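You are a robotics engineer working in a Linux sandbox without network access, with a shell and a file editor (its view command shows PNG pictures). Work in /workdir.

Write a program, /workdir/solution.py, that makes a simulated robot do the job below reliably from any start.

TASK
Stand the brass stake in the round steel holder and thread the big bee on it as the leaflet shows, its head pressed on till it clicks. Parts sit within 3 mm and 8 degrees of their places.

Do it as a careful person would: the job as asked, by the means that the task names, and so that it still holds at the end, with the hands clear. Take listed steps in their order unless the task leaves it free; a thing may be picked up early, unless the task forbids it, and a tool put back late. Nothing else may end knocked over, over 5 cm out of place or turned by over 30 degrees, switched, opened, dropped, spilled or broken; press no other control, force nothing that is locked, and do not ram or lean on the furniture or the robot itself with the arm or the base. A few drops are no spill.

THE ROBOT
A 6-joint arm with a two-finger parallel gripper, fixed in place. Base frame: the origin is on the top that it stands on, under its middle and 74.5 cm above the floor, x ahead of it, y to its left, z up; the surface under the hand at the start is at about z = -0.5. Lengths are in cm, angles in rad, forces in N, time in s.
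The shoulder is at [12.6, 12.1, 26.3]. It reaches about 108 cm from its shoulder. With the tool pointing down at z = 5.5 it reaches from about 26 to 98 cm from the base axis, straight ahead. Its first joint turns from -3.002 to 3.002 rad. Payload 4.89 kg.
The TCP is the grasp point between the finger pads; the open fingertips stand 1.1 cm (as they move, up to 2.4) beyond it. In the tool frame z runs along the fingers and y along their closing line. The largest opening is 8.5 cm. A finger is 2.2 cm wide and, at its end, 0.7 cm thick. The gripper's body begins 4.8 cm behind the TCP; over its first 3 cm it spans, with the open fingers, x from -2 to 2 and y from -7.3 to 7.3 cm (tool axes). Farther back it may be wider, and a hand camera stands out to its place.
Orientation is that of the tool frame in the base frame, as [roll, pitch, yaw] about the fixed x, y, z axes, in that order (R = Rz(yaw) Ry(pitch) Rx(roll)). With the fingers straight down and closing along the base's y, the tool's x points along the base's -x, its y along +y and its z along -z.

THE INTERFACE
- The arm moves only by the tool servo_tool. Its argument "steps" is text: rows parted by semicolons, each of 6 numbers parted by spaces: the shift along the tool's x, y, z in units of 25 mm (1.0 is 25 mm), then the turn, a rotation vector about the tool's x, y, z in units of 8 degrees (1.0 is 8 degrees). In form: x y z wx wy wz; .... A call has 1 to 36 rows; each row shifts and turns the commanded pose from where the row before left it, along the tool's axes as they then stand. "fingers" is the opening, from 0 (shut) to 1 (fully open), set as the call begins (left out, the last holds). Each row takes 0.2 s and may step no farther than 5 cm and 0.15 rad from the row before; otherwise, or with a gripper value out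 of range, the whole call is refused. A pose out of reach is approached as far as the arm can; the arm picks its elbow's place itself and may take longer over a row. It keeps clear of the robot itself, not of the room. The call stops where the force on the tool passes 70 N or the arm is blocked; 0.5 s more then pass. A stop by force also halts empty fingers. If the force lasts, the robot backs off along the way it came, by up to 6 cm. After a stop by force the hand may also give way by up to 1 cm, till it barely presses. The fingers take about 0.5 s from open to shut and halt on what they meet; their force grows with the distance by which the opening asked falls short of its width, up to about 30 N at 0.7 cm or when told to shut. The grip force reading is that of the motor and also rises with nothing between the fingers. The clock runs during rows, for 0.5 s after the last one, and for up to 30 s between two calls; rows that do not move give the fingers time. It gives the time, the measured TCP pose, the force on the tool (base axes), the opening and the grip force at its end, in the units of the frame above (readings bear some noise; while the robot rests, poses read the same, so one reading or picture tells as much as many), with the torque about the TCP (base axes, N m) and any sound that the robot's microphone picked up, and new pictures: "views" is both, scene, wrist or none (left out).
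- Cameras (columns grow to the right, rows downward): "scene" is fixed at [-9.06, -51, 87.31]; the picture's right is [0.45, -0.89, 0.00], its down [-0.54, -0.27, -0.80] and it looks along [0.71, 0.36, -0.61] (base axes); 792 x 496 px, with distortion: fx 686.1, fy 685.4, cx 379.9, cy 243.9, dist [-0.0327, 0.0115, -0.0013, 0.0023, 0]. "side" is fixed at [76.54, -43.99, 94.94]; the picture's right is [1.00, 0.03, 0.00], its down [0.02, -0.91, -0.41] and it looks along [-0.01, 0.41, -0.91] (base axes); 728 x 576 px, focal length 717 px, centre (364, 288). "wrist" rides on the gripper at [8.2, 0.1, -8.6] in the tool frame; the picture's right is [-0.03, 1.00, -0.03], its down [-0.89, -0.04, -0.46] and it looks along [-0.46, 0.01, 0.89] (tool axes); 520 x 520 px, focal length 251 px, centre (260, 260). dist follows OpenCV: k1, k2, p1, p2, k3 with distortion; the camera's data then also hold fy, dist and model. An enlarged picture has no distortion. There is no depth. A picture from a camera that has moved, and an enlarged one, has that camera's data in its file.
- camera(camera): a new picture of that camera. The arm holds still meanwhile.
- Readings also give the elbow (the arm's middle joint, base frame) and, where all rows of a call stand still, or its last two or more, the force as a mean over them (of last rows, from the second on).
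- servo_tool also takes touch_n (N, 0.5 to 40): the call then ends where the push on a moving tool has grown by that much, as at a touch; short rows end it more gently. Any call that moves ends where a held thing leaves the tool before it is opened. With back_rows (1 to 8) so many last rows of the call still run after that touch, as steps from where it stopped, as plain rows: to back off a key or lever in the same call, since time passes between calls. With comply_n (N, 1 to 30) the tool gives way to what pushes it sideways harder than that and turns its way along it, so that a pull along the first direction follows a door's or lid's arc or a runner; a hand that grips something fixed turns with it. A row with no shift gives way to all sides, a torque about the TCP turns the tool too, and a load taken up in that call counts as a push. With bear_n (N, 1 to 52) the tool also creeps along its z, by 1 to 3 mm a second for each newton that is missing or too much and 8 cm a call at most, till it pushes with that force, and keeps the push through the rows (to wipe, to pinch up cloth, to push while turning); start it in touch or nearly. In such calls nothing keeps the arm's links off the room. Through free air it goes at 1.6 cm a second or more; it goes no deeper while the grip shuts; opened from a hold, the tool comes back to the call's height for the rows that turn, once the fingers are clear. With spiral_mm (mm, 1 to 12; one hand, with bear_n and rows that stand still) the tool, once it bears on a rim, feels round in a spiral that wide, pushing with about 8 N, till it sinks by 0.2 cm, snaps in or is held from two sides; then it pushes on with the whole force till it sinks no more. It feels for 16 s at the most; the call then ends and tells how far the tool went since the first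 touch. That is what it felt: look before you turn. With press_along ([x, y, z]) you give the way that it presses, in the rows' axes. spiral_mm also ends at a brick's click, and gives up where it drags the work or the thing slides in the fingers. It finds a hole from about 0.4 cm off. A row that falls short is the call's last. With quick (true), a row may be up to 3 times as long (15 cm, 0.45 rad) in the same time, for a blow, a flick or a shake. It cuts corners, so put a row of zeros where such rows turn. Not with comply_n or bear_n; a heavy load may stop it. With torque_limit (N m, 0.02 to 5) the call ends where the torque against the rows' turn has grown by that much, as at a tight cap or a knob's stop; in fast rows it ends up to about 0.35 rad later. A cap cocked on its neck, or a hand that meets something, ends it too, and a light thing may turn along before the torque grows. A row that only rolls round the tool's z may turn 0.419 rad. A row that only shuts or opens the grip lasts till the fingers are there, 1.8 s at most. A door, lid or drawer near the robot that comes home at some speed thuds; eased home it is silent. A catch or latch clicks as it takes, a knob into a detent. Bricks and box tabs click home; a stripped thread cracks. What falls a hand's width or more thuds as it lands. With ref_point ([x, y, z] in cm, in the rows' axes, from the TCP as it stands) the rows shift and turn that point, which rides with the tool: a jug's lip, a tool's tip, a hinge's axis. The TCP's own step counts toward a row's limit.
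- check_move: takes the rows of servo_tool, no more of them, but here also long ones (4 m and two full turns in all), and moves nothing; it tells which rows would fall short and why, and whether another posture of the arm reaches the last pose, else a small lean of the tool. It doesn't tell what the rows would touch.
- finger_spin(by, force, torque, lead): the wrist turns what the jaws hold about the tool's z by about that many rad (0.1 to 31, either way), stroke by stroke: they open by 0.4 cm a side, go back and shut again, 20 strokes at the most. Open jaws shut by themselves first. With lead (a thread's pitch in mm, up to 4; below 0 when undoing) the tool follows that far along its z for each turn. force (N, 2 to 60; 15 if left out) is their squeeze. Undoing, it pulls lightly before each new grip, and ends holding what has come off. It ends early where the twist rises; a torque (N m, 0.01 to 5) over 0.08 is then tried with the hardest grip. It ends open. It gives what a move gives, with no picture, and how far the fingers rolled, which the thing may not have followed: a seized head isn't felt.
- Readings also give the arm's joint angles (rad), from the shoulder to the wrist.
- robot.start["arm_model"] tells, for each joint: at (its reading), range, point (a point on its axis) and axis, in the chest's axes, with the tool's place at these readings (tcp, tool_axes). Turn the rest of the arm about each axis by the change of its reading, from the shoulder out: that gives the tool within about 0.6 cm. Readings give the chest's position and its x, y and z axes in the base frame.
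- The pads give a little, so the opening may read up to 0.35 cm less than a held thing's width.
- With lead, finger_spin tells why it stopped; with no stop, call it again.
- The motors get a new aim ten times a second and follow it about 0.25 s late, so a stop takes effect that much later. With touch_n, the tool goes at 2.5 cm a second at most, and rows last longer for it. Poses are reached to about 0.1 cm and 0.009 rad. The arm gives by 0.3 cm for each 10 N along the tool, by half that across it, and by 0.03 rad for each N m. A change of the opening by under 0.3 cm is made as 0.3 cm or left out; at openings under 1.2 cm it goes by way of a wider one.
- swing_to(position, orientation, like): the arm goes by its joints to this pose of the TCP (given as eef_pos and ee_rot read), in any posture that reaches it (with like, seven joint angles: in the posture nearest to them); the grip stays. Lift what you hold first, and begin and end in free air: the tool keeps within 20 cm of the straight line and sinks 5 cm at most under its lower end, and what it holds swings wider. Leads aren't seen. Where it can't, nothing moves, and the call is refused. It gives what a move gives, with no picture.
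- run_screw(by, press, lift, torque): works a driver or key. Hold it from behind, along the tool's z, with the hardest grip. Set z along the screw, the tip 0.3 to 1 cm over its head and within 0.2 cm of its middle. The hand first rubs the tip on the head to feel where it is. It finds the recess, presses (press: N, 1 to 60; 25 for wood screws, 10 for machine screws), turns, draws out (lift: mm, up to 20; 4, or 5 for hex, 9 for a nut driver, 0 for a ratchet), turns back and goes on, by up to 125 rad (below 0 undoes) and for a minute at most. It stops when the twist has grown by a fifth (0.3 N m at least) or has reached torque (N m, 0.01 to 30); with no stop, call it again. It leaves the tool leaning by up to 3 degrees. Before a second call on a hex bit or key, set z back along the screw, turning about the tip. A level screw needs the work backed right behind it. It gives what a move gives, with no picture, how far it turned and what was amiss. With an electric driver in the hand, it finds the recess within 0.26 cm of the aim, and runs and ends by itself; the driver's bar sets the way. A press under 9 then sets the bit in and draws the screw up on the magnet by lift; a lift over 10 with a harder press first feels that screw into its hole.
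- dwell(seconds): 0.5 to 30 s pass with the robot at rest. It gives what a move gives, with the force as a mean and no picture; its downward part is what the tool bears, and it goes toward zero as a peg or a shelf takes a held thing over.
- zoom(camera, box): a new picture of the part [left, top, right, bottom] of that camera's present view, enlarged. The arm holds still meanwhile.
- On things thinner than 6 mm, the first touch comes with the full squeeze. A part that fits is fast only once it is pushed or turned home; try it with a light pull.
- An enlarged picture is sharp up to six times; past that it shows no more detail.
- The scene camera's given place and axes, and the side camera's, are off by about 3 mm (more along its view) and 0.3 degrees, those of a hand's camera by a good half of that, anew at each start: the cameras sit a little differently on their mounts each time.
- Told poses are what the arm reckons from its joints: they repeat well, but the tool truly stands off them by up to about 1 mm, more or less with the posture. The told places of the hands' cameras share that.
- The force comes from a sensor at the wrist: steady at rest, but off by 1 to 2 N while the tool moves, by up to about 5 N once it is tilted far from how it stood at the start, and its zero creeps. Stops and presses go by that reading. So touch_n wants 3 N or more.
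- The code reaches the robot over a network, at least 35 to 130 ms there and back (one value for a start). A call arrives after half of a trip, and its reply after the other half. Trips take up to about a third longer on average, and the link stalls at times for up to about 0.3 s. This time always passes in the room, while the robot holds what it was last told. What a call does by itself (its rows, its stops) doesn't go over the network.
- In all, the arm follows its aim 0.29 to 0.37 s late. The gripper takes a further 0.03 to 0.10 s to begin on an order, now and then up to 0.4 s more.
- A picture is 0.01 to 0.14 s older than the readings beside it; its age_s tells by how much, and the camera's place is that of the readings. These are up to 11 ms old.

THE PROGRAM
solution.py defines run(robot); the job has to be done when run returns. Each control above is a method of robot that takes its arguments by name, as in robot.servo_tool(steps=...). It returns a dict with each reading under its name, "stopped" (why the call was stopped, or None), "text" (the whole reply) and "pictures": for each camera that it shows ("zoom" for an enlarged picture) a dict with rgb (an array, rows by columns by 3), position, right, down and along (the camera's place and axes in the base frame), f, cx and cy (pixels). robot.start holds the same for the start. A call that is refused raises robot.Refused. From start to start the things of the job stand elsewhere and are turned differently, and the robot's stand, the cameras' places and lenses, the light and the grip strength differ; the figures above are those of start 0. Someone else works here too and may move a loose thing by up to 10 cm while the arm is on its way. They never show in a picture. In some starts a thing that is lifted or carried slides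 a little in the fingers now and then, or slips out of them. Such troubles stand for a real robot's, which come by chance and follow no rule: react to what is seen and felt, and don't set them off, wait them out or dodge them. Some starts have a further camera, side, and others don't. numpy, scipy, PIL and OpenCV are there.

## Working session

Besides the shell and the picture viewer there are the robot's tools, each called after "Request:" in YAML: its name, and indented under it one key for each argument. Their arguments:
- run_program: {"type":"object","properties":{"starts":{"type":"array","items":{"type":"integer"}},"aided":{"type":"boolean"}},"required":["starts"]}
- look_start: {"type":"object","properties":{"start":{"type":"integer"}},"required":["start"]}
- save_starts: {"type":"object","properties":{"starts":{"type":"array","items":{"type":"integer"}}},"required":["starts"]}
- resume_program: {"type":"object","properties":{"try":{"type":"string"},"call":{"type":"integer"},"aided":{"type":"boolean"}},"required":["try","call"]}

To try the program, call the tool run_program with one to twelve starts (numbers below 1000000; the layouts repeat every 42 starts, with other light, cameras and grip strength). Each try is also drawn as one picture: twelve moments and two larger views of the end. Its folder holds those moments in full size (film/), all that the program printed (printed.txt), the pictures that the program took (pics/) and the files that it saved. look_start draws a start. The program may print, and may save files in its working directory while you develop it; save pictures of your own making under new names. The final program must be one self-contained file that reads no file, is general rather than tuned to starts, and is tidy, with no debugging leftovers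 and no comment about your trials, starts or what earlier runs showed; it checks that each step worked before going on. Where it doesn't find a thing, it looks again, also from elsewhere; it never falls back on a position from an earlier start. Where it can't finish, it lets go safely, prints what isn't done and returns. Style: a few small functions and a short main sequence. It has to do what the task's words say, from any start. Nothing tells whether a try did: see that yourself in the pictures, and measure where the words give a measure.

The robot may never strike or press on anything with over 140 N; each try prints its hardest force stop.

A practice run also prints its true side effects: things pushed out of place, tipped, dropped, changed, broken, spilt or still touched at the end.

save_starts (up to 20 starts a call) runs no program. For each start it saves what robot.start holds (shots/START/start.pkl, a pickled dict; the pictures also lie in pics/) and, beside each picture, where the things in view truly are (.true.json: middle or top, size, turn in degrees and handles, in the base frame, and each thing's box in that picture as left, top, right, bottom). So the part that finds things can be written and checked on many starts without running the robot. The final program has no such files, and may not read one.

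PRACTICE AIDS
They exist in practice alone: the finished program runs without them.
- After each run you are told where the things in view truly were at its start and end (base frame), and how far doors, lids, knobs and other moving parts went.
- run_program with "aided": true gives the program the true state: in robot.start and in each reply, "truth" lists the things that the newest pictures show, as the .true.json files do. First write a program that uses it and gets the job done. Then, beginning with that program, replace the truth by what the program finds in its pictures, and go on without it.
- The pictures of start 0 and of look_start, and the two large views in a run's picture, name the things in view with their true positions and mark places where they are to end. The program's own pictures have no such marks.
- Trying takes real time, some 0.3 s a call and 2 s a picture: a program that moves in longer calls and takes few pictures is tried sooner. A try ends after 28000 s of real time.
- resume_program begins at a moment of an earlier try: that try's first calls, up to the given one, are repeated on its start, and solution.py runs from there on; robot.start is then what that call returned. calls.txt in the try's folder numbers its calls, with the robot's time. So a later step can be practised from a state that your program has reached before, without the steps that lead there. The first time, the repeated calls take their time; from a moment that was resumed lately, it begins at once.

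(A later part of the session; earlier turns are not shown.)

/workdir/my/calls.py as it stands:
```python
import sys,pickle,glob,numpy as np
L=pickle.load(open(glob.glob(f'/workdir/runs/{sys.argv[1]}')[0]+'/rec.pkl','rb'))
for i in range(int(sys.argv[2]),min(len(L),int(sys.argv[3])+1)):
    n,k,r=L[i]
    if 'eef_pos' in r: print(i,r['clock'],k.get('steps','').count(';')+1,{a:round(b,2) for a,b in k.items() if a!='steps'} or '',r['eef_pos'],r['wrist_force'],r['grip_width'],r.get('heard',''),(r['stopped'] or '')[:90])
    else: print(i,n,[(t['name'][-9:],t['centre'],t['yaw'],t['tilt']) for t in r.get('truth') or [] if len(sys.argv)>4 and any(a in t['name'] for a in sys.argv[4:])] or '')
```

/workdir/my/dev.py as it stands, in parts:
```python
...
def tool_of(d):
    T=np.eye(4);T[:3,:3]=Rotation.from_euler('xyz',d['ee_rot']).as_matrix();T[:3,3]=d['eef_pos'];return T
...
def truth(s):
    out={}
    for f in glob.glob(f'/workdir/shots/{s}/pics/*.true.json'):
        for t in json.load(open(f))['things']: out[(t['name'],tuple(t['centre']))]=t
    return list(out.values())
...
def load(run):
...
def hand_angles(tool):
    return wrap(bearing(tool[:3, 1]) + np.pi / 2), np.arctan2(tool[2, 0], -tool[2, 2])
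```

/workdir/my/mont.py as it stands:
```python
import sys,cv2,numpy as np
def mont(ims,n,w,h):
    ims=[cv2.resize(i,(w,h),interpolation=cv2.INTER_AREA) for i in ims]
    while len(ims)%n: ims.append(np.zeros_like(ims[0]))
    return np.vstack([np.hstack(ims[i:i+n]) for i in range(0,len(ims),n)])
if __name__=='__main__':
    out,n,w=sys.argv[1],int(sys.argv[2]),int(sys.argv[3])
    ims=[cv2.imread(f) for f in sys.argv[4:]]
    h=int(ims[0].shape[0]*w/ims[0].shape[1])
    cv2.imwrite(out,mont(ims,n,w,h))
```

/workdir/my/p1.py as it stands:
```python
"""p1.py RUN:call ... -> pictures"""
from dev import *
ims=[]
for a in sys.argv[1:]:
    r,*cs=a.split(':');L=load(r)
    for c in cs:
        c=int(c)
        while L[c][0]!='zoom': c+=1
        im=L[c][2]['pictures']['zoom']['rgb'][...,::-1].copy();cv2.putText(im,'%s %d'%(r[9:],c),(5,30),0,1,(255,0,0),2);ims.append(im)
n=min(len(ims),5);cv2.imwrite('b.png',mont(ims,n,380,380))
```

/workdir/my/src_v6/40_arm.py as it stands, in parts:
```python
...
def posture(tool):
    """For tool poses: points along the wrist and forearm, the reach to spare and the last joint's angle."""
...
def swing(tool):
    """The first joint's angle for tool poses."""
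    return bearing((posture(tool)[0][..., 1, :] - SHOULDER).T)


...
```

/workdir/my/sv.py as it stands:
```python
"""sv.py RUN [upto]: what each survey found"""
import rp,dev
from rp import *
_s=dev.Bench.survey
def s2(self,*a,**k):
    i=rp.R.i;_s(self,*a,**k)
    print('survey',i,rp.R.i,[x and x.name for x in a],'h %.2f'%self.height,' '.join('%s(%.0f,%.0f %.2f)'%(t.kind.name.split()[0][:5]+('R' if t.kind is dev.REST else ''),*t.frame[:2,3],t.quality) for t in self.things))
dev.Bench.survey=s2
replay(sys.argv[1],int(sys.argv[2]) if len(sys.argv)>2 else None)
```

Request:
run_program:
  starts: [132,112,113,114,115,116,117,118,119,120,121,122]
  aided: true

```text
start 132: the program ran to its end; ended at 459 s after 288 calls; force stops 0; side effects: none; picture: runs/030_start132/film.png
truly, at the start (base frame, cm): round steel holder middle [75.4, 29.2, 1.3], turned -180.0 degrees; brass stake middle [83.7, 35.2, 8.2], turned 64.0 degrees; tapered tail bead middle [68.4, 18.7, 0.6], turned 158.0 degrees; flat bead middle [88.7, 27.1, 0.2], turned -174.0 degrees; flat bead middle [66.7, 12.3, 0.2], turned -84.0 degrees; flat bead middle [85.9, 12.3, 0.2], turned 62.0 degrees; pair of large wings middle [76.9, 20.1, 0.2], turned -14.0 degrees; barrel bead middle [63.9, 29.2, 0.4], turned 142.0 degrees; bee head middle [98.2, 31.4, 0.8], turned -53.0 degrees; cutter leaflet middle [30.2, 38.7, 12.9], turned 15.0 degrees; can strip middle [41.7, 25.5, 0.8], turned 22.0 degrees; cutter die middle [44.5, 15.8, 2.1], turned 11.0 degrees; strip rest middle [41.7, 25.5, 0.2], turned 22.0 degrees; round punch middle [26.4, 16.0, 2.6], turned 15.0 degrees; round punch middle [25.2, 20.4, 2.6], turned 15.0 degrees; round punch middle [27.6, 11.5, 2.6],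 turned 15.0 degrees
truly, at the end (base frame, cm): round steel holder middle [75.4, 29.2, 1.3], turned -180.0 degrees; brass stake middle [75.7, 29.2, 8.2], turned 65.0 degrees; tapered tail bead middle [75.6, 29.2, 8.2], turned 168.0 degrees; flat bead middle [75.7, 29.2, 9.7], turned -176.0 degrees; flat bead middle [75.8, 29.2, 10.8], turned -74.0 degrees; flat bead middle [75.8, 29.2, 11.9], turned 133.0 degrees; pair of large wings middle [75.7, 30.0, 13.1], turned 10.0 degrees; barrel bead middle [75.9, 29.2, 14.4], turned 142.0 degrees; bee head middle [76.0, 29.2, 16.8], turned 11.0 degrees; wooden stake rest middle [83.6, 35.2, 1.1], turned 12.0 degrees; bee leaflet middle [79.3, 52.2, 12.9], turned 17.0 degrees; thumb nut middle [60.3, 16.0, 0.3], turned 119.0 degrees; thumb nut middle [58.0, 28.5, 0.3], turned 51.0 degrees
Setback: the yellow flat bead slipped out of the fingers.

start 112: the program ran to its end; ended at 372 s after 249 calls; force stops 0; side effects: none; picture: runs/030_start112/film.png
truly, at the start (base frame, cm): round steel holder middle [74.4, -10.0, 1.2], turned 129.0 degrees; brass stake middle [94.5, -0.1, 8.1], turned -11.0 degrees; tapered tail bead middle [59.1, -16.8, 0.5], turned 32.0 degrees; flat bead middle [100.7, -6.3, 0.0], turned -142.0 degrees; flat bead middle [87.5, -16.0, 0.0], turned 171.0 degrees; flat bead middle [83.0, 2.1, 0.0], turned 135.0 degrees; pair of large wings middle [68.3, 3.2, 0.1], turned 140.0 degrees; barrel bead middle [78.4, -2.1, 0.3], turned -63.0 degrees; bee head middle [86.9, -22.5, 0.7], turned -83.0 degrees; thumb nut middle [63.8, -0.3, 0.2], turned 63.0 degrees; thumb nut middle [62.6, -10.5, 0.2], turned 64.0 degrees; cutter die middle [44.0, -1.8, 2.0], turned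 -10.0 degrees; can strip middle [45.2, 8.3, 0.7], turned -4.0 degrees; guide plate middle [42.3, -13.3, 0.2], turned -16.0 degrees; strip rest middle [45.2, 8.3, 0.1], turned -4.0 degrees; round punch middle [28.6, 3.5, 2.5], turned -11.0 degrees
truly, at the end (base frame, cm): round steel holder middle [74.4, -10.0, 1.2], turned 129.0 degrees; brass stake middle [74.4, -10.2, 8.1], turned -20.0 degrees; tapered tail bead middle [74.3, -10.3, 8.1], turned 38.0 degrees; flat bead middle [74.3, -10.4, 11.8], turned -21.0 degrees; flat bead middle [74.3, -10.3, 10.7], turned 172.0 degrees; flat bead middle [74.3, -10.3, 9.6], turned 127.0 degrees; pair of large wings middle [74.1, -11.2, 12.9], turned 162.0 degrees; barrel bead middle [74.3, -10.5, 14.2], turned -81.0 degrees; bee head middle [74.3, -10.6, 16.7], turned 162.0 degrees; thumb nut middle [62.6, -10.5, 0.2], turned 64.0 degrees; thumb nut middle [63.8, -0.3, 0.2], turned 63.0 degrees; wooden stake rest middle [94.5, -0.2, 1.0], turned -11.0 degrees; bee leaflet middle [89.6, 17.8, 12.8], turned -9.0 degrees; guide plate middle [42.3, -13.3, 0.2], turned -16.0 degrees

start 113: the program ran to its end; ended at 688 s after 422 calls; force stops 0; side effects: none; picture: runs/030_start113/film.png
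truly, at the start (base frame, cm): round steel holder middle [22.4, -63.0, 1.2], turned -54.0 degrees; brass stake middle [23.6, -74.8, 8.1], turned -96.0 degrees; tapered tail bead middle [11.9, -60.9, 0.5], turned -50.0 degrees; flat bead middle [1.5, -58.4, 0.1], turned 92.0 degrees; flat bead middle [12.7, -74.3, 0.1], turned -136.0 degrees; flat bead middle [16.8, -54.3, 0.1], turned 78.0 degrees; pair of large wings middle [17.6, -89.3, 0.2], turned 160.0 degrees; barrel bead middle [27.4, -84.1, 0.3], turned 57.0 degrees; bee head middle [24.1, -52.1, 0.7], turned 75.0 degrees; thumb nut middle [4.4, -50.8, 0.2], turned 53.0 degrees; wooden stake rest middle [23.5, -75.0, 1.0], turned -109.0 degrees
truly, at the end (base frame, cm): round steel holder middle [22.4, -63.0, 1.2], turned -54.0 degrees; brass stake middle [22.3, -63.2, 8.1], turned -96.0 degrees; tapered tail bead middle [22.3, -63.2, 8.1], turned -37.0 degrees; flat bead middle [22.3, -63.3, 9.7], turned 100.0 degrees; flat bead middle [22.2, -63.3, 10.8], turned 167.0 degrees; flat bead middle [22.2, -63.4, 11.8], turned 77.0 degrees; pair of large wings middle [21.4, -63.4, 13.0], turned 89.0 degrees; barrel bead middle [22.2, -63.5, 14.3], turned 47.0 degrees; bee head middle [22.2, -63.5, 16.8], turned 89.0 degrees; thumb nut middle [16.6, -46.0, 0.2], turned -14.0 degrees; wooden stake rest middle [23.4, -75.0, 1.0], turned -110.0 degrees; thumb nut middle [4.4, -50.8, 0.2], turned 53.0 degrees; can strip middle [20.8, -34.3, 0.8], turned -80.0 degrees; cutter die middle [8.9, -36.5, 2.0], turned -85.0 degrees; strip rest middle [20.8, -34.3, 0.1], turned -80.0 degrees; bee leaflet middle [49.0, -77.0, 12.8], turned -78.0 degrees
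Setback: the fingers met something on their way to the head.
Setback: the fingers met something on their way to the head.
Setback: the fingers met something on their way to the head.
Setback: the black flat bead slipped out of the fingers.

start 114: the program ran to its end; ended at 402 s after 252 calls; force stops 0; side effects: none; picture: runs/030_start114/film.png
truly, at the start (base frame, cm): round steel holder middle [72.6, 27.9, 1.2], turned -3.0 degrees; brass stake middle [89.4, 23.7, 8.1], turned -55.0 degrees; tapered tail bead middle [63.4, 17.3, 0.5], turned 14.0 degrees; flat bead middle [59.7, 28.5, 0.1], turned -110.0 degrees; flat bead middle [82.6, 12.9, 0.1], turned -166.0 degrees; flat bead middle [52.8, 27.5, 0.1], turned -102.0 degrees; pair of large wings middle [72.7, 19.9, 0.1], turned 27.0 degrees; barrel bead middle [76.6, 35.2, 0.3], turned -96.0 degrees; bee head middle [78.9, 9.2, 0.7], turned -56.0 degrees; thumb nut middle [56.6, 6.5, 0.2], turned 113.0 degrees; guide plate middle [41.9, 3.1, 0.2], turned 10.0 degrees; thumb nut middle [54.4, 19.9, 0.2], turned 113.0 degrees; cutter die middle [39.5, 16.4, 2.0], turned 19.0 degrees; round punch middle [24.9, 5.4, 2.5], turned 9.0 degrees
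truly, at the end (base frame, cm): round steel holder middle [72.6, 27.9, 1.2], turned -3.0 degrees; brass stake middle [72.7, 28.1, 8.1], turned -53.0 degrees; tapered tail bead middle [72.7, 28.1, 8.1], turned 23.0 degrees; flat bead middle [72.7, 28.2, 9.6], turned -116.0 degrees; flat bead middle [72.7, 28.2, 10.7], turned -157.0 degrees; flat bead middle [72.7, 28.2, 11.8], turned -111.0 degrees; pair of large wings middle [72.6, 29.0, 13.0], turned 11.0 degrees; barrel bead middle [72.7, 28.3, 14.3], turned 65.0 degrees; bee head middle [72.7, 28.3, 16.8], turned 12.0 degrees; wooden stake rest middle [89.2, 23.5, 1.0], turned -40.0 degrees; bee leaflet middle [74.2, 48.5, 12.8], turned 9.0 degrees; thumb nut middle [54.4, 19.9, 0.2], turned 113.0 degrees; thumb nut middle [56.6, 6.5, 0.2], turned 113.0 degrees

start 115: the program ran to its end; ended at 423 s after 274 calls; force stops 0; side effects: none; picture: runs/030_start115/film.png
truly, at the start (base frame, cm): round steel holder middle [18.5, -64.9, 0.9], turned -70.0 degrees; brass stake middle [6.1, -68.2, 7.8], turned -76.0 degrees; tapered tail bead middle [24.9, -70.9, 0.2], turned -70.0 degrees; flat bead middle [-0.4, -51.0, -0.3], turned 88.0 degrees; flat bead middle [17.4, -52.9, -0.3], turned -80.0 degrees; flat bead middle [3.2, -60.0, -0.3], turned 24.0 degrees; pair of large wings middle [18.3, -84.4, -0.2], turned 110.0 degrees; barrel bead middle [22.7, -59.0, 0.0], turned 35.0 degrees; bee head middle [14.0, -71.9, 0.4], turned -17.0 degrees
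truly, at the end (base frame, cm): round steel holder middle [18.5, -64.9, 0.9], turned -70.0 degrees; brass stake middle [18.3, -65.1, 7.8], turned -66.0 degrees; tapered tail bead middle [18.3, -65.1, 7.8], turned -72.0 degrees; flat bead middle [18.3, -65.3, 11.5], turned 77.0 degrees; flat bead middle [18.3, -65.2, 10.4], turned -78.0 degrees; flat bead middle [18.3, -65.2, 9.3], turned -7.0 degrees; pair of large wings middle [17.4, -65.3, 12.6], turned 90.0 degrees; barrel bead middle [18.2, -65.4, 13.9], turned 45.0 degrees; bee head middle [18.2, -65.4, 16.4], turned 91.0 degrees; wooden stake rest middle [6.1, -68.5, 0.7], turned -109.0 degrees; bee leaflet middle [39.8, -72.6, 12.4], turned -88.0 degrees; thumb nut middle [11.7, -47.7, -0.1], turned 20.0 degrees; thumb nut middle [4.5, -47.3, -0.1], turned 5.0 degrees
Setback: the yellow flat bead slipped out of the fingers.

start 116: the program ran to its end; ended at 368 s after 235 calls; force stops 0; side effects: none; picture: runs/030_start116/film.png
truly, at the start (base frame, cm): round steel holder middle [-1.1, 78.1, 1.7], turned 70.0 degrees; brass stake middle [-1.7, 87.1, 8.6], turned 66.0 degrees; tapered tail bead middle [7.1, 69.2, 1.0], turned -38.0 degrees; flat bead middle [7.1, 86.8, 0.5], turned 147.0 degrees; flat bead middle [-2.2, 97.2, 0.5], turned -11.0 degrees; flat bead middle [12.1, 85.2, 0.5], turned -121.0 degrees; pair of large wings middle [18.5, 77.8, 0.6], turned -76.0 degrees; barrel bead middle [-9.5, 67.5, 0.8], turned 28.0 degrees; bee head middle [22.0, 89.0, 1.2], turned 80.0 degrees; thumb nut middle [11.6, 57.1, 0.7], turned -176.0 degrees
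truly, at the end (base frame, cm): round steel holder middle [-1.1, 78.1, 1.7], turned 70.0 degrees; brass stake middle [-1.4, 78.1, 8.6], turned 66.0 degrees; tapered tail bead middle [-1.4, 78.1, 8.6], turned -32.0 degrees; flat bead middle [-1.5, 78.2, 12.3], turned 157.0 degrees; flat bead middle [-1.4, 78.1, 11.2], turned 79.0 degrees; flat bead middle [-1.4, 78.2, 10.1], turned -163.0 degrees; pair of large wings middle [-0.7, 78.2, 13.5], turned -90.0 degrees; barrel bead middle [-1.6, 78.2, 14.7], turned 29.0 degrees; bee head middle [-1.7, 78.2, 17.2], turned -89.0 degrees; wooden stake rest middle [-1.5, 87.2, 1.5], turned 68.0 degrees; bee leaflet middle [-21.6, 86.1, 13.3], turned 79.0 degrees; thumb nut middle [0.0, 63.4, 0.7], turned 129.0 degrees; thumb nut middle [11.6, 57.1, 0.7], turned -176.0 degrees

start 117: the program ran to its end; ended at 475 s after 289 calls; force stops 0; side effects: none; picture: runs/030_start117/film.png
truly, at the start (base frame, cm): round steel holder middle [18.7, -75.6, 1.4], turned -79.0 degrees; brass stake middle [21.9, -91.2, 8.3], turned -71.0 degrees; tapered tail bead middle [5.5, -72.2, 0.7], turned -135.0 degrees; flat bead middle [17.2, -66.1, 0.2], turned -58.0 degrees; flat bead middle [5.9, -83.4, 0.2], turned -169.0 degrees; flat bead middle [22.7, -100.2, 0.2], turned 17.0 degrees; pair of large wings middle [-2.2, -65.9, 0.3], turned 61.0 degrees; barrel bead middle [25.3, -63.9, 0.5], turned -93.0 degrees; bee head middle [1.0, -86.6, 0.8], turned -25.0 degrees; thumb nut middle [8.8, -62.8, 0.4], turned 5.0 degrees; guide plate middle [1.0, -47.4, 0.4], turned -92.0 degrees
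truly, at the end (base frame, cm): round steel holder middle [18.7, -75.6, 1.4], turned -79.0 degrees; brass stake middle [18.5, -75.7, 8.3], turned -72.0 degrees; tapered tail bead middle [18.5, -75.7, 8.2], turned -124.0 degrees; flat bead middle [18.4, -75.7, 12.0], turned -59.0 degrees; flat bead middle [18.3, -75.7, 10.9], turned -160.0 degrees; flat bead middle [18.4, -75.7, 9.8], turned -124.0 degrees; pair of large wings middle [19.1, -75.7, 13.2], turned -91.0 degrees; barrel bead middle [18.2, -75.7, 14.4], turned -104.0 degrees; bee head middle [18.2, -75.8, 16.9], turned -92.0 degrees; wooden stake rest middle [21.8, -91.3, 1.2], turned -73.0 degrees; thumb nut middle [8.8, -62.8, 0.4], turned 5.0 degrees; thumb nut middle [18.7, -60.9, 0.4], turned 4.0 degrees; bee leaflet middle [38.4, -87.6, 12.9], turned -92.0 degrees; cutter die middle [10.1, -45.1, 2.2], turned -86.0 degrees; guide plate middle [1.0, -47.4, 0.4], turned -92.0 degrees

start 118: the program ran to its end; ended at 402 s after 248 calls; force stops 0; side effects: none; picture: runs/030_start118/film.png
truly, at the start (base frame, cm): round steel holder middle [17.2, -84.3, 0.8], turned -45.0 degrees; brass stake middle [26.3, -69.1, 7.7], turned -43.0 degrees; tapered tail bead middle [17.8, -64.5, 0.1], turned 52.0 degrees; flat bead middle [33.9, -43.8, -0.4], turned 79.0 degrees; flat bead middle [37.0, -69.2, -0.4], turned 100.0 degrees; flat bead middle [27.8, -56.1, -0.4], turned -147.0 degrees; pair of large wings middle [11.3, -57.3, -0.3], turned -175.0 degrees; barrel bead middle [31.5, -63.2, -0.1], turned 124.0 degrees; bee head middle [19.7, -72.2, 0.3], turned -1.0 degrees; thumb nut middle [12.9, -51.8, -0.2], turned 7.0 degrees
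truly, at the end (base frame, cm): round steel holder middle [17.2, -84.3, 0.8], turned -45.0 degrees; brass stake middle [17.0, -84.4, 7.6], turned -51.0 degrees; tapered tail bead middle [17.0, -84.4, 7.6], turned 58.0 degrees; flat bead middle [17.0, -84.5, 9.2], turned -11.0 degrees; flat bead middle [16.9, -84.5, 10.3], turned 91.0 degrees; flat bead middle [16.9, -84.6, 11.4], turned -157.0 degrees; pair of large wings middle [17.7, -84.6, 12.6], turned -91.0 degrees; barrel bead middle [16.8, -84.6, 13.8], turned 120.0 degrees; bee head middle [16.8, -84.7, 16.3], turned -91.0 degrees; wooden stake rest middle [26.4, -69.1, 0.6], turned -87.0 degrees; thumb nut middle [12.9, -51.8, -0.2], turned 7.0 degrees

start 119: the program ran to its end; ended at 389 s after 248 calls; force stops 0; side effects: none; picture: runs/030_start119/film.png
truly, at the start (base frame, cm): round steel holder middle [18.4, -68.9, 1.4], turned -65.0 degrees; brass stake middle [19.9, -80.6, 8.3], turned 7.0 degrees; tapered tail bead middle [28.3, -87.3, 0.7], turned 171.0 degrees; flat bead middle [9.2, -77.8, 0.2], turned -43.0 degrees; flat bead middle [9.2, -63.5, 0.2], turned -2.0 degrees; flat bead middle [12.4, -91.5, 0.2], turned 161.0 degrees; pair of large wings middle [23.4, -99.0, 0.3], turned -131.0 degrees; barrel bead middle [0.9, -60.4, 0.5], turned -175.0 degrees; bee head middle [5.2, -72.8, 0.9], turned 169.0 degrees; cutter leaflet middle [34.9, -27.7, 12.9], turned -80.0 degrees; round punch middle [17.1, -21.3, 2.7], turned -80.0 degrees; can strip middle [18.7, -39.4, 0.9], turned -78.0 degrees; strip rest middle [18.7, -39.4, 0.3], turned -78.0 degrees; round punch middle [12.6, -22.1, 2.7], turned -80.0 degrees; round punch middle [8.0, -22.9, 2.7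], turned -80.0 degrees; cutter die middle [9.7, -39.4, 2.2], turned -80.0 degrees
truly, at the end (base frame, cm): round steel holder middle [18.4, -68.9, 1.4], turned -65.0 degrees; brass stake middle [18.7, -68.9, 8.3], turned 7.0 degrees; tapered tail bead middle [18.7, -68.9, 8.3], turned 166.0 degrees; flat bead middle [18.8, -69.0, 12.0], turned -34.0 degrees; flat bead middle [18.7, -69.0, 10.9], turned 9.0 degrees; flat bead middle [18.7, -68.9, 9.8], turned -88.0 degrees; pair of large wings middle [18.0, -69.0, 13.2], turned 89.0 degrees; barrel bead middle [18.9, -69.0, 14.4], turned -165.0 degrees; bee head middle [19.0, -69.0, 16.9], turned 89.0 degrees; wooden stake rest middle [19.8, -80.5, 1.2], turned -54.0 degrees; bee leaflet middle [44.0, -72.0, 12.9], turned -80.0 degrees; thumb nut middle [12.1, -56.8, 0.4], turned -36.0 degrees; thumb nut middle [21.2, -55.3, 0.4], turned -33.0 degrees

start 120: the program ran to its end; ended at 458 s after 295 calls; force stops 0; side effects: none; picture: runs/030_start120/film.png
truly, at the start (base frame, cm): round steel holder middle [20.8, -78.1, 1.6], turned -91.0 degrees; brass stake middle [27.3, -86.8, 8.5], turned -95.0 degrees; tapered tail bead middle [9.2, -71.7, 0.9], turned -26.0 degrees; flat bead middle [25.3, -92.8, 0.4], turned 7.0 degrees; flat bead middle [7.1, -79.5, 0.4], turned 41.0 degrees; flat bead middle [29.6, -72.4, 0.4], turned 96.0 degrees; pair of large wings middle [19.0, -95.3, 0.5], turned -101.0 degrees; barrel bead middle [18.3, -68.6, 0.7], turned 125.0 degrees; bee head middle [11.2, -88.6, 1.1], turned 116.0 degrees
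truly, at the end (base frame, cm): round steel holder middle [20.8, -78.1, 1.6], turned -91.0 degrees; brass stake middle [20.6, -78.1, 8.5], turned -104.0 degrees; tapered tail bead middle [20.6, -78.1, 8.5], turned -12.0 degrees; flat bead middle [20.5, -78.0, 10.0], turned 173.0 degrees; flat bead middle [20.4, -78.1, 11.1], turned 52.0 degrees; flat bead middle [20.4, -78.1, 12.2], turned 97.0 degrees; pair of large wings middle [19.5, -78.1, 13.3], turned 91.0 degrees; barrel bead middle [20.3, -78.0, 14.6], turned 124.0 degrees; bee head middle [20.2, -78.1, 17.1], turned 87.0 degrees; thumb nut middle [23.3, -60.3, 0.6], turned -42.0 degrees; wooden stake rest middle [27.1, -86.9, 1.4], turned -95.0 degrees; thumb nut middle [9.1, -59.7, 0.6], turned 41.0 degrees; bee leaflet middle [45.7, -77.5, 13.1], turned -80.0 degrees; cutter die middle [17.0, -43.0, 2.4], turned -88.0 degrees; guide plate middle [6.1, -44.9, 0.6], turned -77.0 degrees; can strip middle [25.4, -42.2, 1.1], turned -93.0 degrees
Setback: the fingers missed the yellow flat bead.

start 121: the program ran to its end; ended at 442 s after 292 calls; force stops 0; side effects: none; picture: runs/030_start121/film.png
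truly, at the start (base frame, cm): round steel holder middle [73.1, 6.1, 1.1], turned -41.0 degrees; brass stake middle [84.3, -1.4, 8.0], turned -29.0 degrees; tapered tail bead middle [92.9, 6.6, 0.4], turned 90.0 degrees; flat bead middle [58.5, -6.5, 0.0], turned -25.0 degrees; flat bead middle [85.4, 6.9, 0.0], turned -152.0 degrees; flat bead middle [57.8, 10.3, 0.0], turned -154.0 degrees; pair of large wings middle [53.8, -14.4, 0.0], turned -167.0 degrees; barrel bead middle [70.1, -10.8, 0.2], turned 17.0 degrees; bee head middle [64.1, -11.1, 0.6], turned -132.0 degrees; cutter leaflet middle [31.4, 26.6, 12.7], turned -4.0 degrees; can strip middle [37.1, 10.2, 0.7], turned -7.0 degrees; strip rest middle [37.1, 10.2, 0.0], turned -7.0 degrees; round punch middle [20.8, 11.0, 2.4], turned -4.0 degrees; round punch middle [20.4, 6.4, 2.4], turned -4.0 degrees; cutter die middle [38.0, -2.1, 1.9], turned -14.0 degrees; round punch middle [20.1, 1.8, 2.4], turned -4.0 degrees
truly, at the end (base frame, cm): round steel holder middle [73.1, 6.1, 1.1], turned -41.0 degrees; brass stake middle [73.1, 6.4, 8.0], turned -28.0 degrees; tapered tail bead middle [73.1, 6.4, 8.0], turned 77.0 degrees; flat bead middle [73.2, 6.4, 11.7], turned -6.0 degrees; flat bead middle [73.2, 6.4, 10.6], turned -122.0 degrees; flat bead middle [73.2, 6.4, 9.5], turned -147.0 degrees; pair of large wings middle [73.2, 5.7, 12.9], turned 180.0 degrees; barrel bead middle [73.2, 6.5, 14.2], turned -158.0 degrees; bee head middle [73.2, 6.7, 16.7], turned -179.0 degrees; wooden stake rest middle [84.3, -1.6, 0.9], turned -29.0 degrees; bee leaflet middle [77.1, 24.0, 12.7], turned -5.0 degrees; thumb nut middle [54.5, 0.9, 0.1], turned 51.0 degrees; thumb nut middle [51.6, -9.0,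 0.1], turned 94.0 degrees
Setback: the barrel bead slipped out of the fingers.

start 122: the program ran to its end; ended at 411 s after 245 calls; force stops 0; side effects: none; picture: runs/030_start122/film.png
truly, at the start (base frame, cm): round steel holder middle [-1.7, 66.7, 1.1], turned -91.0 degrees; brass stake middle [-3.0, 85.6, 8.0], turned 116.0 degrees; tapered tail bead middle [18.3, 64.5, 0.4], turned -77.0 degrees; flat bead middle [9.8, 60.4, -0.1], turned -78.0 degrees; flat bead middle [7.7, 82.8, -0.1], turned -113.0 degrees; flat bead middle [-6.3, 57.1, -0.1], turned -13.0 degrees; pair of large wings middle [6.5, 73.3, 0.0], turned 76.0 degrees; barrel bead middle [-4.1, 73.5, 0.2], turned 45.0 degrees; bee head middle [17.6, 72.2, 0.6], turned 150.0 degrees; bee leaflet middle [-20.2, 77.5, 12.6], turned 80.0 degrees; cutter leaflet middle [-28.9, 31.9, 12.6], turned 81.0 degrees; can strip middle [-11.2, 36.3, 0.6], turned 81.0 degrees; strip rest middle [-11.2, 36.3, 0.0], turned 81.0 degrees; thumb nut middle [0.8, 50.4, 0.1], turned -153.0 degrees; cutter die middle [-1.9, 35.2, 1.9], turned 89.0 degrees; thumb nut middle [8.4, 46.7, 0.1], turned -170.0 degrees
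truly, at the end (base frame, cm): round steel holder middle [-1.7, 66.7, 1.1], turned -91.0 degrees; brass stake middle [-1.5, 66.9, 8.0], turned 115.0 degrees; tapered tail bead middle [-1.5, 66.9, 7.9], turned -58.0 degrees; flat bead middle [-1.4, 67.0, 11.7], turned -68.0 degrees; flat bead middle [-1.4, 66.9, 10.6], turned -113.0 degrees; flat bead middle [-1.4, 67.0, 9.5], turned -22.0 degrees; pair of large wings middle [-2.2, 67.2, 12.9], turned 80.0 degrees; barrel bead middle [-1.4, 67.1, 14.1], turned -165.0 degrees; bee head middle [-1.3, 67.1, 16.6], turned 84.0 degrees; thumb nut middle [0.8, 50.4, 0.1], turned -153.0 degrees; bee leaflet middle [-20.2, 77.5, 12.6], turned 80.0 degrees; thumb nut middle [8.4, 46.7, 0.1], turned -170.0 degrees; wooden stake rest middle [-2.9, 85.7, 0.9], turned 116.0 degrees; cutter die middle [-1.9, 35.2, 1.9], turned 89.0 degrees; can strip middle [-11.2, 36.3, 0.6], turned 81.0 degrees; guide plate middle [12.3, 34.2, 0.1], turned 69.0 degrees
```

```bash
cd /workdir/my; python sv.py 030_start113; cat sb.py; python sb.py 030_start113:"met something"; python calls.py 030_start113 30 170 | grep -B1 "touch_n': 5" | cut -c1-140
```

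```text
survey 4 34 [] h -0.50 yello(1,-58 0.93) yello(17,-54 0.93) thumb(4,-51 0.71) tail(12,-61 0.76) thumb(17,-46 0.65) head(24,-52 0.79) holde(22,-63 0.96) stakeR(23,-75 0.79) stake(23,-75 0.84) black(13,-74 0.69) barre(27,-84 0.94) wings(18,-89 0.85)
Setback: the fingers met something on their way to the head.
survey 44 81 ['stake'] h -0.48 yello(17,-54 0.95) yello(1,-58 0.92) thumb(17,-46 0.56) tail(12,-61 0.81) thumb(4,-51 0.70) head(23,-52 0.74) holde(22,-63 0.88) stakeR(23,-75 0.83) stake(23,-75 0.80) black(13,-74 0.79) barre(27,-84 0.94) wings(18,-89 0.85)
Setback: the fingers met something on their way to the head.
survey 87 114 ['stake'] h -0.48 yello(2,-58 0.93) yello(17,-54 0.88) thumb(4,-51 0.70) tail(12,-61 0.74) thumb(17,-46 0.93) head(23,-52 0.78) holde(22,-63 0.96) stakeR(23,-75 0.83) stake(23,-75 0.79) black(13,-74 0.63) barre(27,-84 0.94) wings(18,-89 0.85)
Setback: the fingers met something on their way to the head.
survey 120 150 ['stake'] h -0.48 yello(1,-58 0.92) yello(17,-54 0.89) tail(12,-61 0.78) thumb(4,-51 0.73) thumb(17,-46 0.63) head(23,-52 0.77) holde(22,-63 0.94) stakeR(23,-75 0.78) stake(23,-75 0.85) black(13,-74 0.65) barre(27,-84 0.95) wings(18,-89 0.87)
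Setback: the black flat bead slipped out of the fingers.
survey 254 294 ['black flat bead'] h -0.48 yello(17,-54 0.94) thumb(17,-46 0.58) thumb(4,-51 0.72) black(7,-37 0.42) black(7,-40 0.41) holde(22,-63 0.71) stakeR(23,-75 0.87) black(14,-73 0.79) barre(27,-84 0.96) wings(18,-89 0.82) head(8,-81 0.82)
"""sb.py RUN word : fits just before a setback"""
import rp,dev,builtins
from rp import *
ims=[]
for a in sys.argv[1:]:
    r,w=a.split(':')
    def pr(*x):
        print(r,rp.R.i,*x)
        if w in x[0]:
            for f in fits:
                if f['i']>rp.R.i-8 and f['who'] not in('recognise',):
                    print('  ',f['i'],f['who'],'%.2f'%f['q'],f['F'][:3,3].round(2),'h %.2f'%benches[-1].height)
                    for p in f['pics']:
                        im=draw(p,f['shape'],f['F']);cv2.putText(im,'%s %d %s %.2f'%(r[9:],f['i'],f['who'],f['q']),(5,30),0,1,(255,0,0),2);ims.append(im)
            raise Replay.End()
    dev.print=pr;replay(r)
ims=ims[:18];n=6 if len(ims)>10 else 4;cv2.imwrite('a.png',mont(ims,n,min(1900//n,400),min(1900//n,400)))
030_start113 43 Setback: the fingers met something on their way to the head.
   41 locate_head 0.42 [ 23.28 -51.84   0.72] h -0.48
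   41 locate_head 0.38 [ 23.4  -51.88   0.72] h -0.48
   41 locate_head 0.35 [ 23.38 -51.89   0.72] h -0.48
   41 locate_head 0.29 [ 23.39 -51.86   0.72] h -0.48
   41 locate_head 0.83 [ 23.4  -51.88   0.72] h -0.48
   41 locate_head 0.33 [ 23.43 -51.9    0.72] h -0.48
   41 locate_head 0.38 [ 23.4  -51.88   0.72] h -0.48
   41 locate_head 0.26 [ 23.38 -51.87   0.72] h -0.48
   41 locate_head 0.28 [ 23.36 -51.86   0.72] h -0.48
   41 locate_head 0.83 [ 23.41 -51.88   0.72] h -0.48
   41 locate_head 0.32 [ 23.43 -51.9    0.72] h -0.48
replay ended 
36 46.2 14 {'fingers': 0.24} [5.88, -67.54, 7.91] [-0.3, -0.3, 0.2] 2.01  
37 49.1 3 {'touch_n': 5} [5.98, -67.52, 2.8] [0.1, -0.1, -0.2] 2.01  
--
42 65.8 2  [24.56, -52.25, 5.8] [-0.6, -1.3, 2.6] 3.91  
43 67.2 2 {'touch_n': 5} [24.64, -52.2, 4.84] [-0.3, -1.8, 2.1] 3.91  stopped in row 1: the force on the tool changed by as much as was aske
--
85 135.6 2  [25.0, -52.41, 5.65] [0.0, -2.8, 3.0] 3.88  
86 138.0 2 {'touch_n': 5} [25.0, -52.69, 2.56] [-1.1, -2.6, 2.8] 3.88  
--
118 189.6 2  [24.97, -52.32, 5.6] [-0.6, -3.0, 2.7] 3.88  
119 192.0 2 {'touch_n': 5} [25.04, -52.75, 2.68] [-0.3, -2.8, 2.9] 3.88  
--
154 252.1 2  [23.45, -51.89, 5.53] [0.0, 0.2, 0.8] 3.91  
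155 254.5 2 {'touch_n': 5} [23.38, -51.85, 2.05] [0.5, -0.6, 0.9] 3.91  
```

View /workdir/my/a.png

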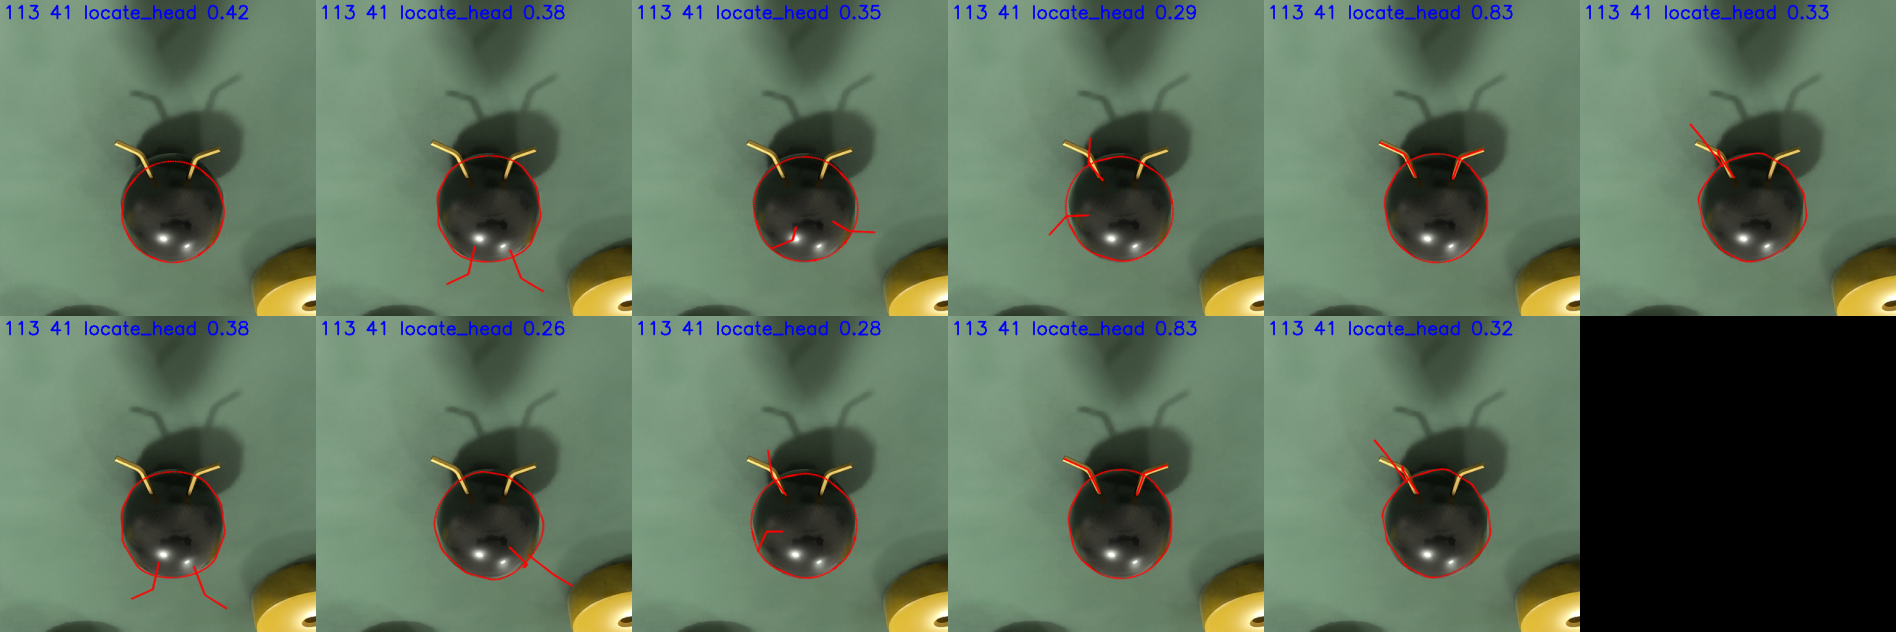

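```bash
cd /workdir/my; python - <<'E'
from dev import *
L=pickle.load(open('/workdir/runs/030_start113/rec.pkl','rb'))
for i in (40,42,43,83,85,86,118,119):
    n,k,r=L[i];print(i,k.get('steps','')[-130:]);print(r['text'][:700].replace('\n',' | '));T=tool_of(r);print('  angles',np.degrees(hand_angles(T)),posture(T)[1:],swing(T))
E
```

```text
40 707 -0.00000 0.00000 -0.00000;0.71158 0.00000 1.23249 -0.00000 0.00000 -0.00000;-0.00000 0.00000 0.00000 -0.00000 0.00000 -0.00000
clock: 64.3 | eef_pos: [24.73, -52.33, 7.26] | ee_rot: [-3.141, 0.522, -0.267] | wrist_force: [-1.1, -0.7, 2.3] | moment: [0.04, -0.28, -0.07] | grip_width: 3.91 | grasp_force: 0.0 | joint angles: [-1.283, 0.653, 0.0, 1.749, 2.107, 2.009, 2.19] | elbow: [14.0, -24.58, 60.11] | joints allow a turn about the tool's z of: [0.873, -5.236] | chest position: [0.01, 0.0, 26.32] | chest axes: [[1.0, 0.0, 0.0], [0.0, 1.0, 0.0], [0.0, 0.0, 1.0]]
  angles [-15.315 -29.908] (np.float64(29.193360384001647), np.float64(2.1909399557664617)) -1.2837215143807787
42 0.23493 -0.03375 0.54747 0.00449 -0.01145 0.01516;0.00000 0.00000 0.00000 -0.00000 -0.00000 -0.00000
clock: 65.8 | eef_pos: [24.56, -52.25, 5.8] | ee_rot: [3.14, 0.52, -0.267] | wrist_force: [-0.6, -1.3, 2.6] | moment: [0.1, -0.25, -0.11] | grip_width: 3.91 | grasp_force: 0.1 | joint angles: [-1.286, 0.675, 0.0, 1.759, 2.143, 2.007, 2.187] | elbow: [14.12, -25.29, 59.5] | joints allow a turn about the tool's z of: [0.873, -5.236] | chest position: [0.01, 0.0, 26.32] | chest axes: [[1.0, 0.0, 0.0], [0.0, 1.0, 0.0], [0.0, 0.0, 1.0]]
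  angles [-15.253 -29.794] (np.float64(29.54480449501205), np.float64(2.1870220959121047)) -1.2861268157322288
43 0.70354 -0.02309 1.21924 0.02012 -0.02579 0.01514;0.00000 -0.00000 0.00000 -0.00000 -0.00000 -0.00000
clock: 67.2 | eef_pos: [24.64, -52.2, 4.84] | ee_rot: [3.135, 0.518, -0.272] | wrist_force: [-0.3, -1.8, 2.1] | moment: [0.17, -0.16, -0.15] | grip_width: 3.91 | grasp_force: 0.1 | joint angles: [-1.285, 0.693, 0.0, 1.763, 2.168, 2.009, 2.192] | elbow: [14.3, -25.8, 59.0] | joints allow a turn about the tool's z of: [0.873, -5.236] | chest position: [0.01, 0.0, 26.32] | chest axes: [[1.0, 0.0, 0.0], [0.0, 1.0, 0.0], [0.0, 0.0, 1.0]] | stopped in row 1: the force on the tool changed by as much as was asked; the commanded pose now lies on the row's line, as far along as the tool got
  angles [-15.397 -29.68 ] (np.float64(29.686493799968307), np.float64(2.191376568703363)) -1.2847067536494847
83  -0.00000 -0.00000 -0.00000;-1.10141 0.00000 0.92419 -0.00000 -0.00000 -0.00000;0.00000 0.00000 0.00000 -0.00000 -0.00000 -0.00000
clock: 134.1 | eef_pos: [25.08, -52.33, 7.0] | ee_rot: [3.142, -0.867, 2.894] | wrist_force: [-1.0, -3.2, 3.2] | moment: [0.16, -0.4, -0.37] | grip_width: 3.88 | grasp_force: 0.0 | joint angles: [-1.194, 0.799, 0.0, 1.553, 1.747, 2.238, -0.73] | elbow: [17.89, -28.07, 55.9] | joints allow a turn about the tool's z of: [3.665, -2.269] | the wrist leant on something, up to 6 N | chest position: [0.01, 0.0, 26.32] | chest axes: [[1.0, 0.0, 0.0], [0.0, 1.0, 0.0], [0.0, 0.0, 1.0]]
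  angles [165.832  49.675] (np.float64(23.429107995047538), np.float64(-0.7309971038042442)) -1.1930741314656004
85 -0.41411 0.00257 0.41650 -0.10850 0.04059 0.08910;-0.00000 0.00000 -0.00000 -0.00000 -0.00000 0.00000
clock: 135.6 | eef_pos: [25.0, -52.41, 5.65] | ee_rot: [-3.14, -0.878, 2.871] | wrist_force: [0.0, -2.8, 3.0] | moment: [0.13, -0.29, -0.32] | grip_width: 3.88 | grasp_force: 0.1 | joint angles: [-1.196, 0.831, 0.0, 1.538, 1.744, 2.234, -0.705] | elbow: [18.09, -28.91, 55.0] | joints allow a turn about the tool's z of: [3.665, -2.269] | the wrist leant on something, up to 12 N | chest position: [0.01, 0.0, 26.32] | chest axes: [[1.0, 0.0, 0.0001], [0.0, 1.0, -0.0001], [-0.0001, 0.0001, 1.0]]
  angles [164.566  50.306] (np.float64(22.905676086717403), np.float64(-0.704379966446605)) -1.1960971388524453
86 -1.09461 0.04215 0.94402 0.00899 -0.03823 -0.01699;0.00000 0.00000 0.00000 -0.00000 0.00000 -0.00000
clock: 138.0 | eef_pos: [25.0, -52.69, 2.56] | ee_rot: [-3.124, -0.854, 2.853] | wrist_force: [-1.1, -2.6, 2.8] | moment: [0.11, -0.37, -0.31] | grip_width: 3.88 | grasp_force: 0.1 | joint angles: [-1.201, 0.878, 0.0, 1.543, 1.822, 2.224, -0.714] | elbow: [18.4, -30.19, 53.48] | joints allow a turn about the tool's z of: [3.665, -2.269] | the wrist leant on something, up to 52 N | chest position: [-0.01, 0.02, 26.32] | chest axes: [[1.0, 0.0, 0.0009], [0.0, 1.0, -0.0009], [-0.0009, 0.0009, 1.0]] | hardest press of base, trunk or arm so far: 52 N
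  angles [164.225  48.935] (np.float64(23.113632416308317), np.float64(-0.713321310500661)) -1.2015755705108235
118 -0.43454 0.04758 0.34873 -0.13381 -0.02367 0.07847;0.00000 -0.00000 0.00000 0.00000 0.00000 0.00000
clock: 189.6 | eef_pos: [24.97, -52.32, 5.6] | ee_rot: [-3.138, -0.874, 2.868] | wrist_force: [-0.6, -3.0, 2.7] | moment: [0.14, -0.3, -0.35] | grip_width: 3.88 | grasp_force: 0.0 | joint angles: [-1.197, 0.829, 0.0, 1.541, 1.747, 2.232, -0.703] | elbow: [18.09, -28.92, 54.99] | joints allow a turn about the tool's z of: [3.665, -2.269] | the wrist leant on something, up to 14 N | chest position: [0.01, 0.0, 26.32] | chest axes: [[1.0, 0.0, 0.0001], [0.0, 1.0, -0.0001], [-0.0001, 0.0001, 1.0]] | hardest press of base, trunk or arm so far: 52 N
  angles [164.482  50.077] (np.float64(23.0654593538026), np.float64(-0.70541916306836)) -1.1968281172160657
119 -1.08458 0.00972 0.92472 0.01234 -0.00962 -0.03189;0.00000 -0.00000 0.00000 -0.00000 0.00000 0.00000
clock: 192.0 | eef_pos: [25.04, -52.75, 2.68] | ee_rot: [-3.122, -0.853, 2.859] | wrist_force: [-0.3, -2.8, 2.9] | moment: [0.13, -0.29, -0.31] | grip_width: 3.88 | grasp_force: 0.1 | joint angles: [-1.201, 0.876, 0.0, 1.545, 1.826, 2.227, -0.719] | elbow: [18.49, -30.22, 53.49] | joints allow a turn about the tool's z of: [3.665, -2.269] | the wrist leant on something, up to 56 N | chest position: [-0.01, 0.02, 26.32] | chest axes: [[1.0, 0.0, 0.001], [0.0, 1.0, -0.0011], [-0.001, 0.0011, 1.0]] | hardest press of base, trunk or arm so far: 56 N
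  angles [164.654  48.879] (np.float64(23.194883350979108), np.float64(-0.7196436501291543)) -1.2001306739274031
```

```bash
cd /workdir/my; cat > ln.py <<'E'
from dev import *
import re,collections
keys=collections.Counter()
for d in sorted(glob.glob('/workdir/runs/'+(sys.argv[1] if len(sys.argv)>1 else '*')+'/rec.pkl')):
    L=pickle.load(open(d,'rb'))
    for i,(n,k,r) in enumerate(L):
        for l in r['text'].split('\n'):
            keys[re.sub(r'[-\d.]+','#',l.split(':')[0])[:70]]+=1
            if 'leant' in l or 'struck' in l or 'rubbed' in l:
                T=tool_of(r);print(d.split('/')[3],i,l,r['eef_pos'],np.degrees(hand_angles(T)).round())
print(keys)
E
python ln.py
```

```text
027_start109 286 the forearm leant on something, up to 64 N [2.83, -60.54, 2.12] [131.  72.]
027_start109 287 the forearm leant on something, up to 62 N [2.8, -60.52, 2.1] [131.  72.]
027_start109 288 the forearm leant on something, up to 60 N [2.71, -60.01, 5.4] [131.  73.]
030_start113 83 the wrist leant on something, up to 6 N [25.08, -52.33, 7.0] [166.  50.]
030_start113 85 the wrist leant on something, up to 12 N [25.0, -52.41, 5.65] [165.  50.]
030_start113 86 the wrist leant on something, up to 52 N [25.0, -52.69, 2.56] [164.  49.]
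030_start113 87 the wrist leant on something, up to 50 N [25.29, -52.66, 30.42] [165.  50.]
030_start113 116 the wrist leant on something, up to 9 N [24.89, -52.4, 6.93] [166.  50.]
030_start113 118 the wrist leant on something, up to 14 N [24.97, -52.32, 5.6] [164.  50.]
030_start113 119 the wrist leant on something, up to 56 N [25.04, -52.75, 2.68] [165.  49.]
030_start113 120 the wrist leant on something, up to 53 N [25.32, -52.83, 30.28] [165.  50.]
Counter({'clock': 16680, 'eef_pos': 16680, 'ee_rot': 16680, 'wrist_force': 16680, 'moment': 16680, 'grip_width': 16680, 'grasp_force': 16680, 'joint angles': 16680, 'elbow': 16680, 'chest position': 16680, 'chest axes': 16680, "joints allow a turn about the tool's z of": 16582, '# times; it has an f, cx and cy of its own': 11117, 'mean force': 3739, 'stopped in row #': 258, 'hardest press of base, trunk or arm so far': 234, 'stops so far': 197, 'taken': 190, 'out of reach, approached as far as the arm can': 165, 'heard': 90, 'the wrist leant on something, up to # N': 8, 'the forearm leant on something, up to # N': 3})
```

```bash
cd /workdir/my; python - <<'E'
from dev import *
for s in (29,25,0,5):
    for t in truth(s):
        if 'leaflet' in t['name']: print(s,{k:v for k,v in t.items() if k!='box'})
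E
python p1.py 030_start113:10:20:27 027_start109:10; python - <<'E'
import cv2,glob
print(glob.glob('/workdir/runs/030_start113/film/*')[:20])
E
python calls.py 027_start109 278 292 | cut -c1-140
```

```text
29 {'name': 'cutter leaflet', 'centre': [40.7, -25.3, 13.0], 'size': [42.0, 19.3, 26.5], 'yaw': -77.0, 'tilt': 0, 'foot_top_z': [-0.2, 26.3]}
5 {'name': 'cutter leaflet', 'centre': [49.9, 32.9, 12.5], 'size': [42.0, 19.3, 26.5], 'yaw': -5.0, 'tilt': 0, 'foot_top_z': [-0.7, 25.8]}
['/workdir/runs/030_start113/film/02_59s.png', '/workdir/runs/030_start113/film/05_155s.png', '/workdir/runs/030_start113/film/11_688s.png', '/workdir/runs/030_start113/film/10_642s.png', '/workdir/runs/030_start113/film/09_492s.png', '/workdir/runs/030_start113/film/00_0s.png', '/workdir/runs/030_start113/film/06_218s.png', '/workdir/runs/030_start113/film/01_19s.png', '/workdir/runs/030_start113/film/08_398s.png', '/workdir/runs/030_start113/film/03_82s.png', '/workdir/runs/030_start113/film/04_120s.png', '/workdir/runs/030_start113/film/07_280s.png']
278 zoom 
279 422.6 2  [13.8, -70.5, 5.54] [2.2, 0.4, 1.8] 3.84  
280 425.0 2 {'touch_n': 5} [13.65, -70.5, 2.05] [1.7, 0.7, 0.9] 3.84  
281 426.3 2 {'fingers': 0.0} [13.65, -70.5, 2.05] [1.8, 0.8, 1.1] 2.36  
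282 428.0 5  [13.69, -70.54, 5.53] [2.2, 0.5, 1.0] 2.36  
283 433.2 22  [2.95, -59.66, 3.33] [-3.1, -3.3, 1.4] 2.36  
284 zoom 
285 434.7 3  [2.75, -59.96, 3.23] [-3.6, -3.7, 1.8] 2.36  
286 436.4 2 {'touch_n': 4} [2.83, -60.54, 2.12] [-3.6, -4.1, 1.7] 2.36  
287 437.8 2 {'fingers': 0.45} [2.8, -60.52, 2.1] [-3.7, -3.8, 1.7] 3.88  
288 439.7 6  [2.71, -60.01, 5.4] [-3.6, -4.1, 0.6] 3.88  
289 442.1 8  [2.61, -60.01, 31.02] [-3.0, -3.9, 0.7] 3.88  
290 446.2 17 {'fingers': 0.46} [1.93, -58.61, 7.3] [-0.2, 0.0, 0.0] 3.88  
291 zoom 
292 447.6 2  [1.87, -59.24, 5.75] [0.2, -0.6, -0.3] 3.88  
```

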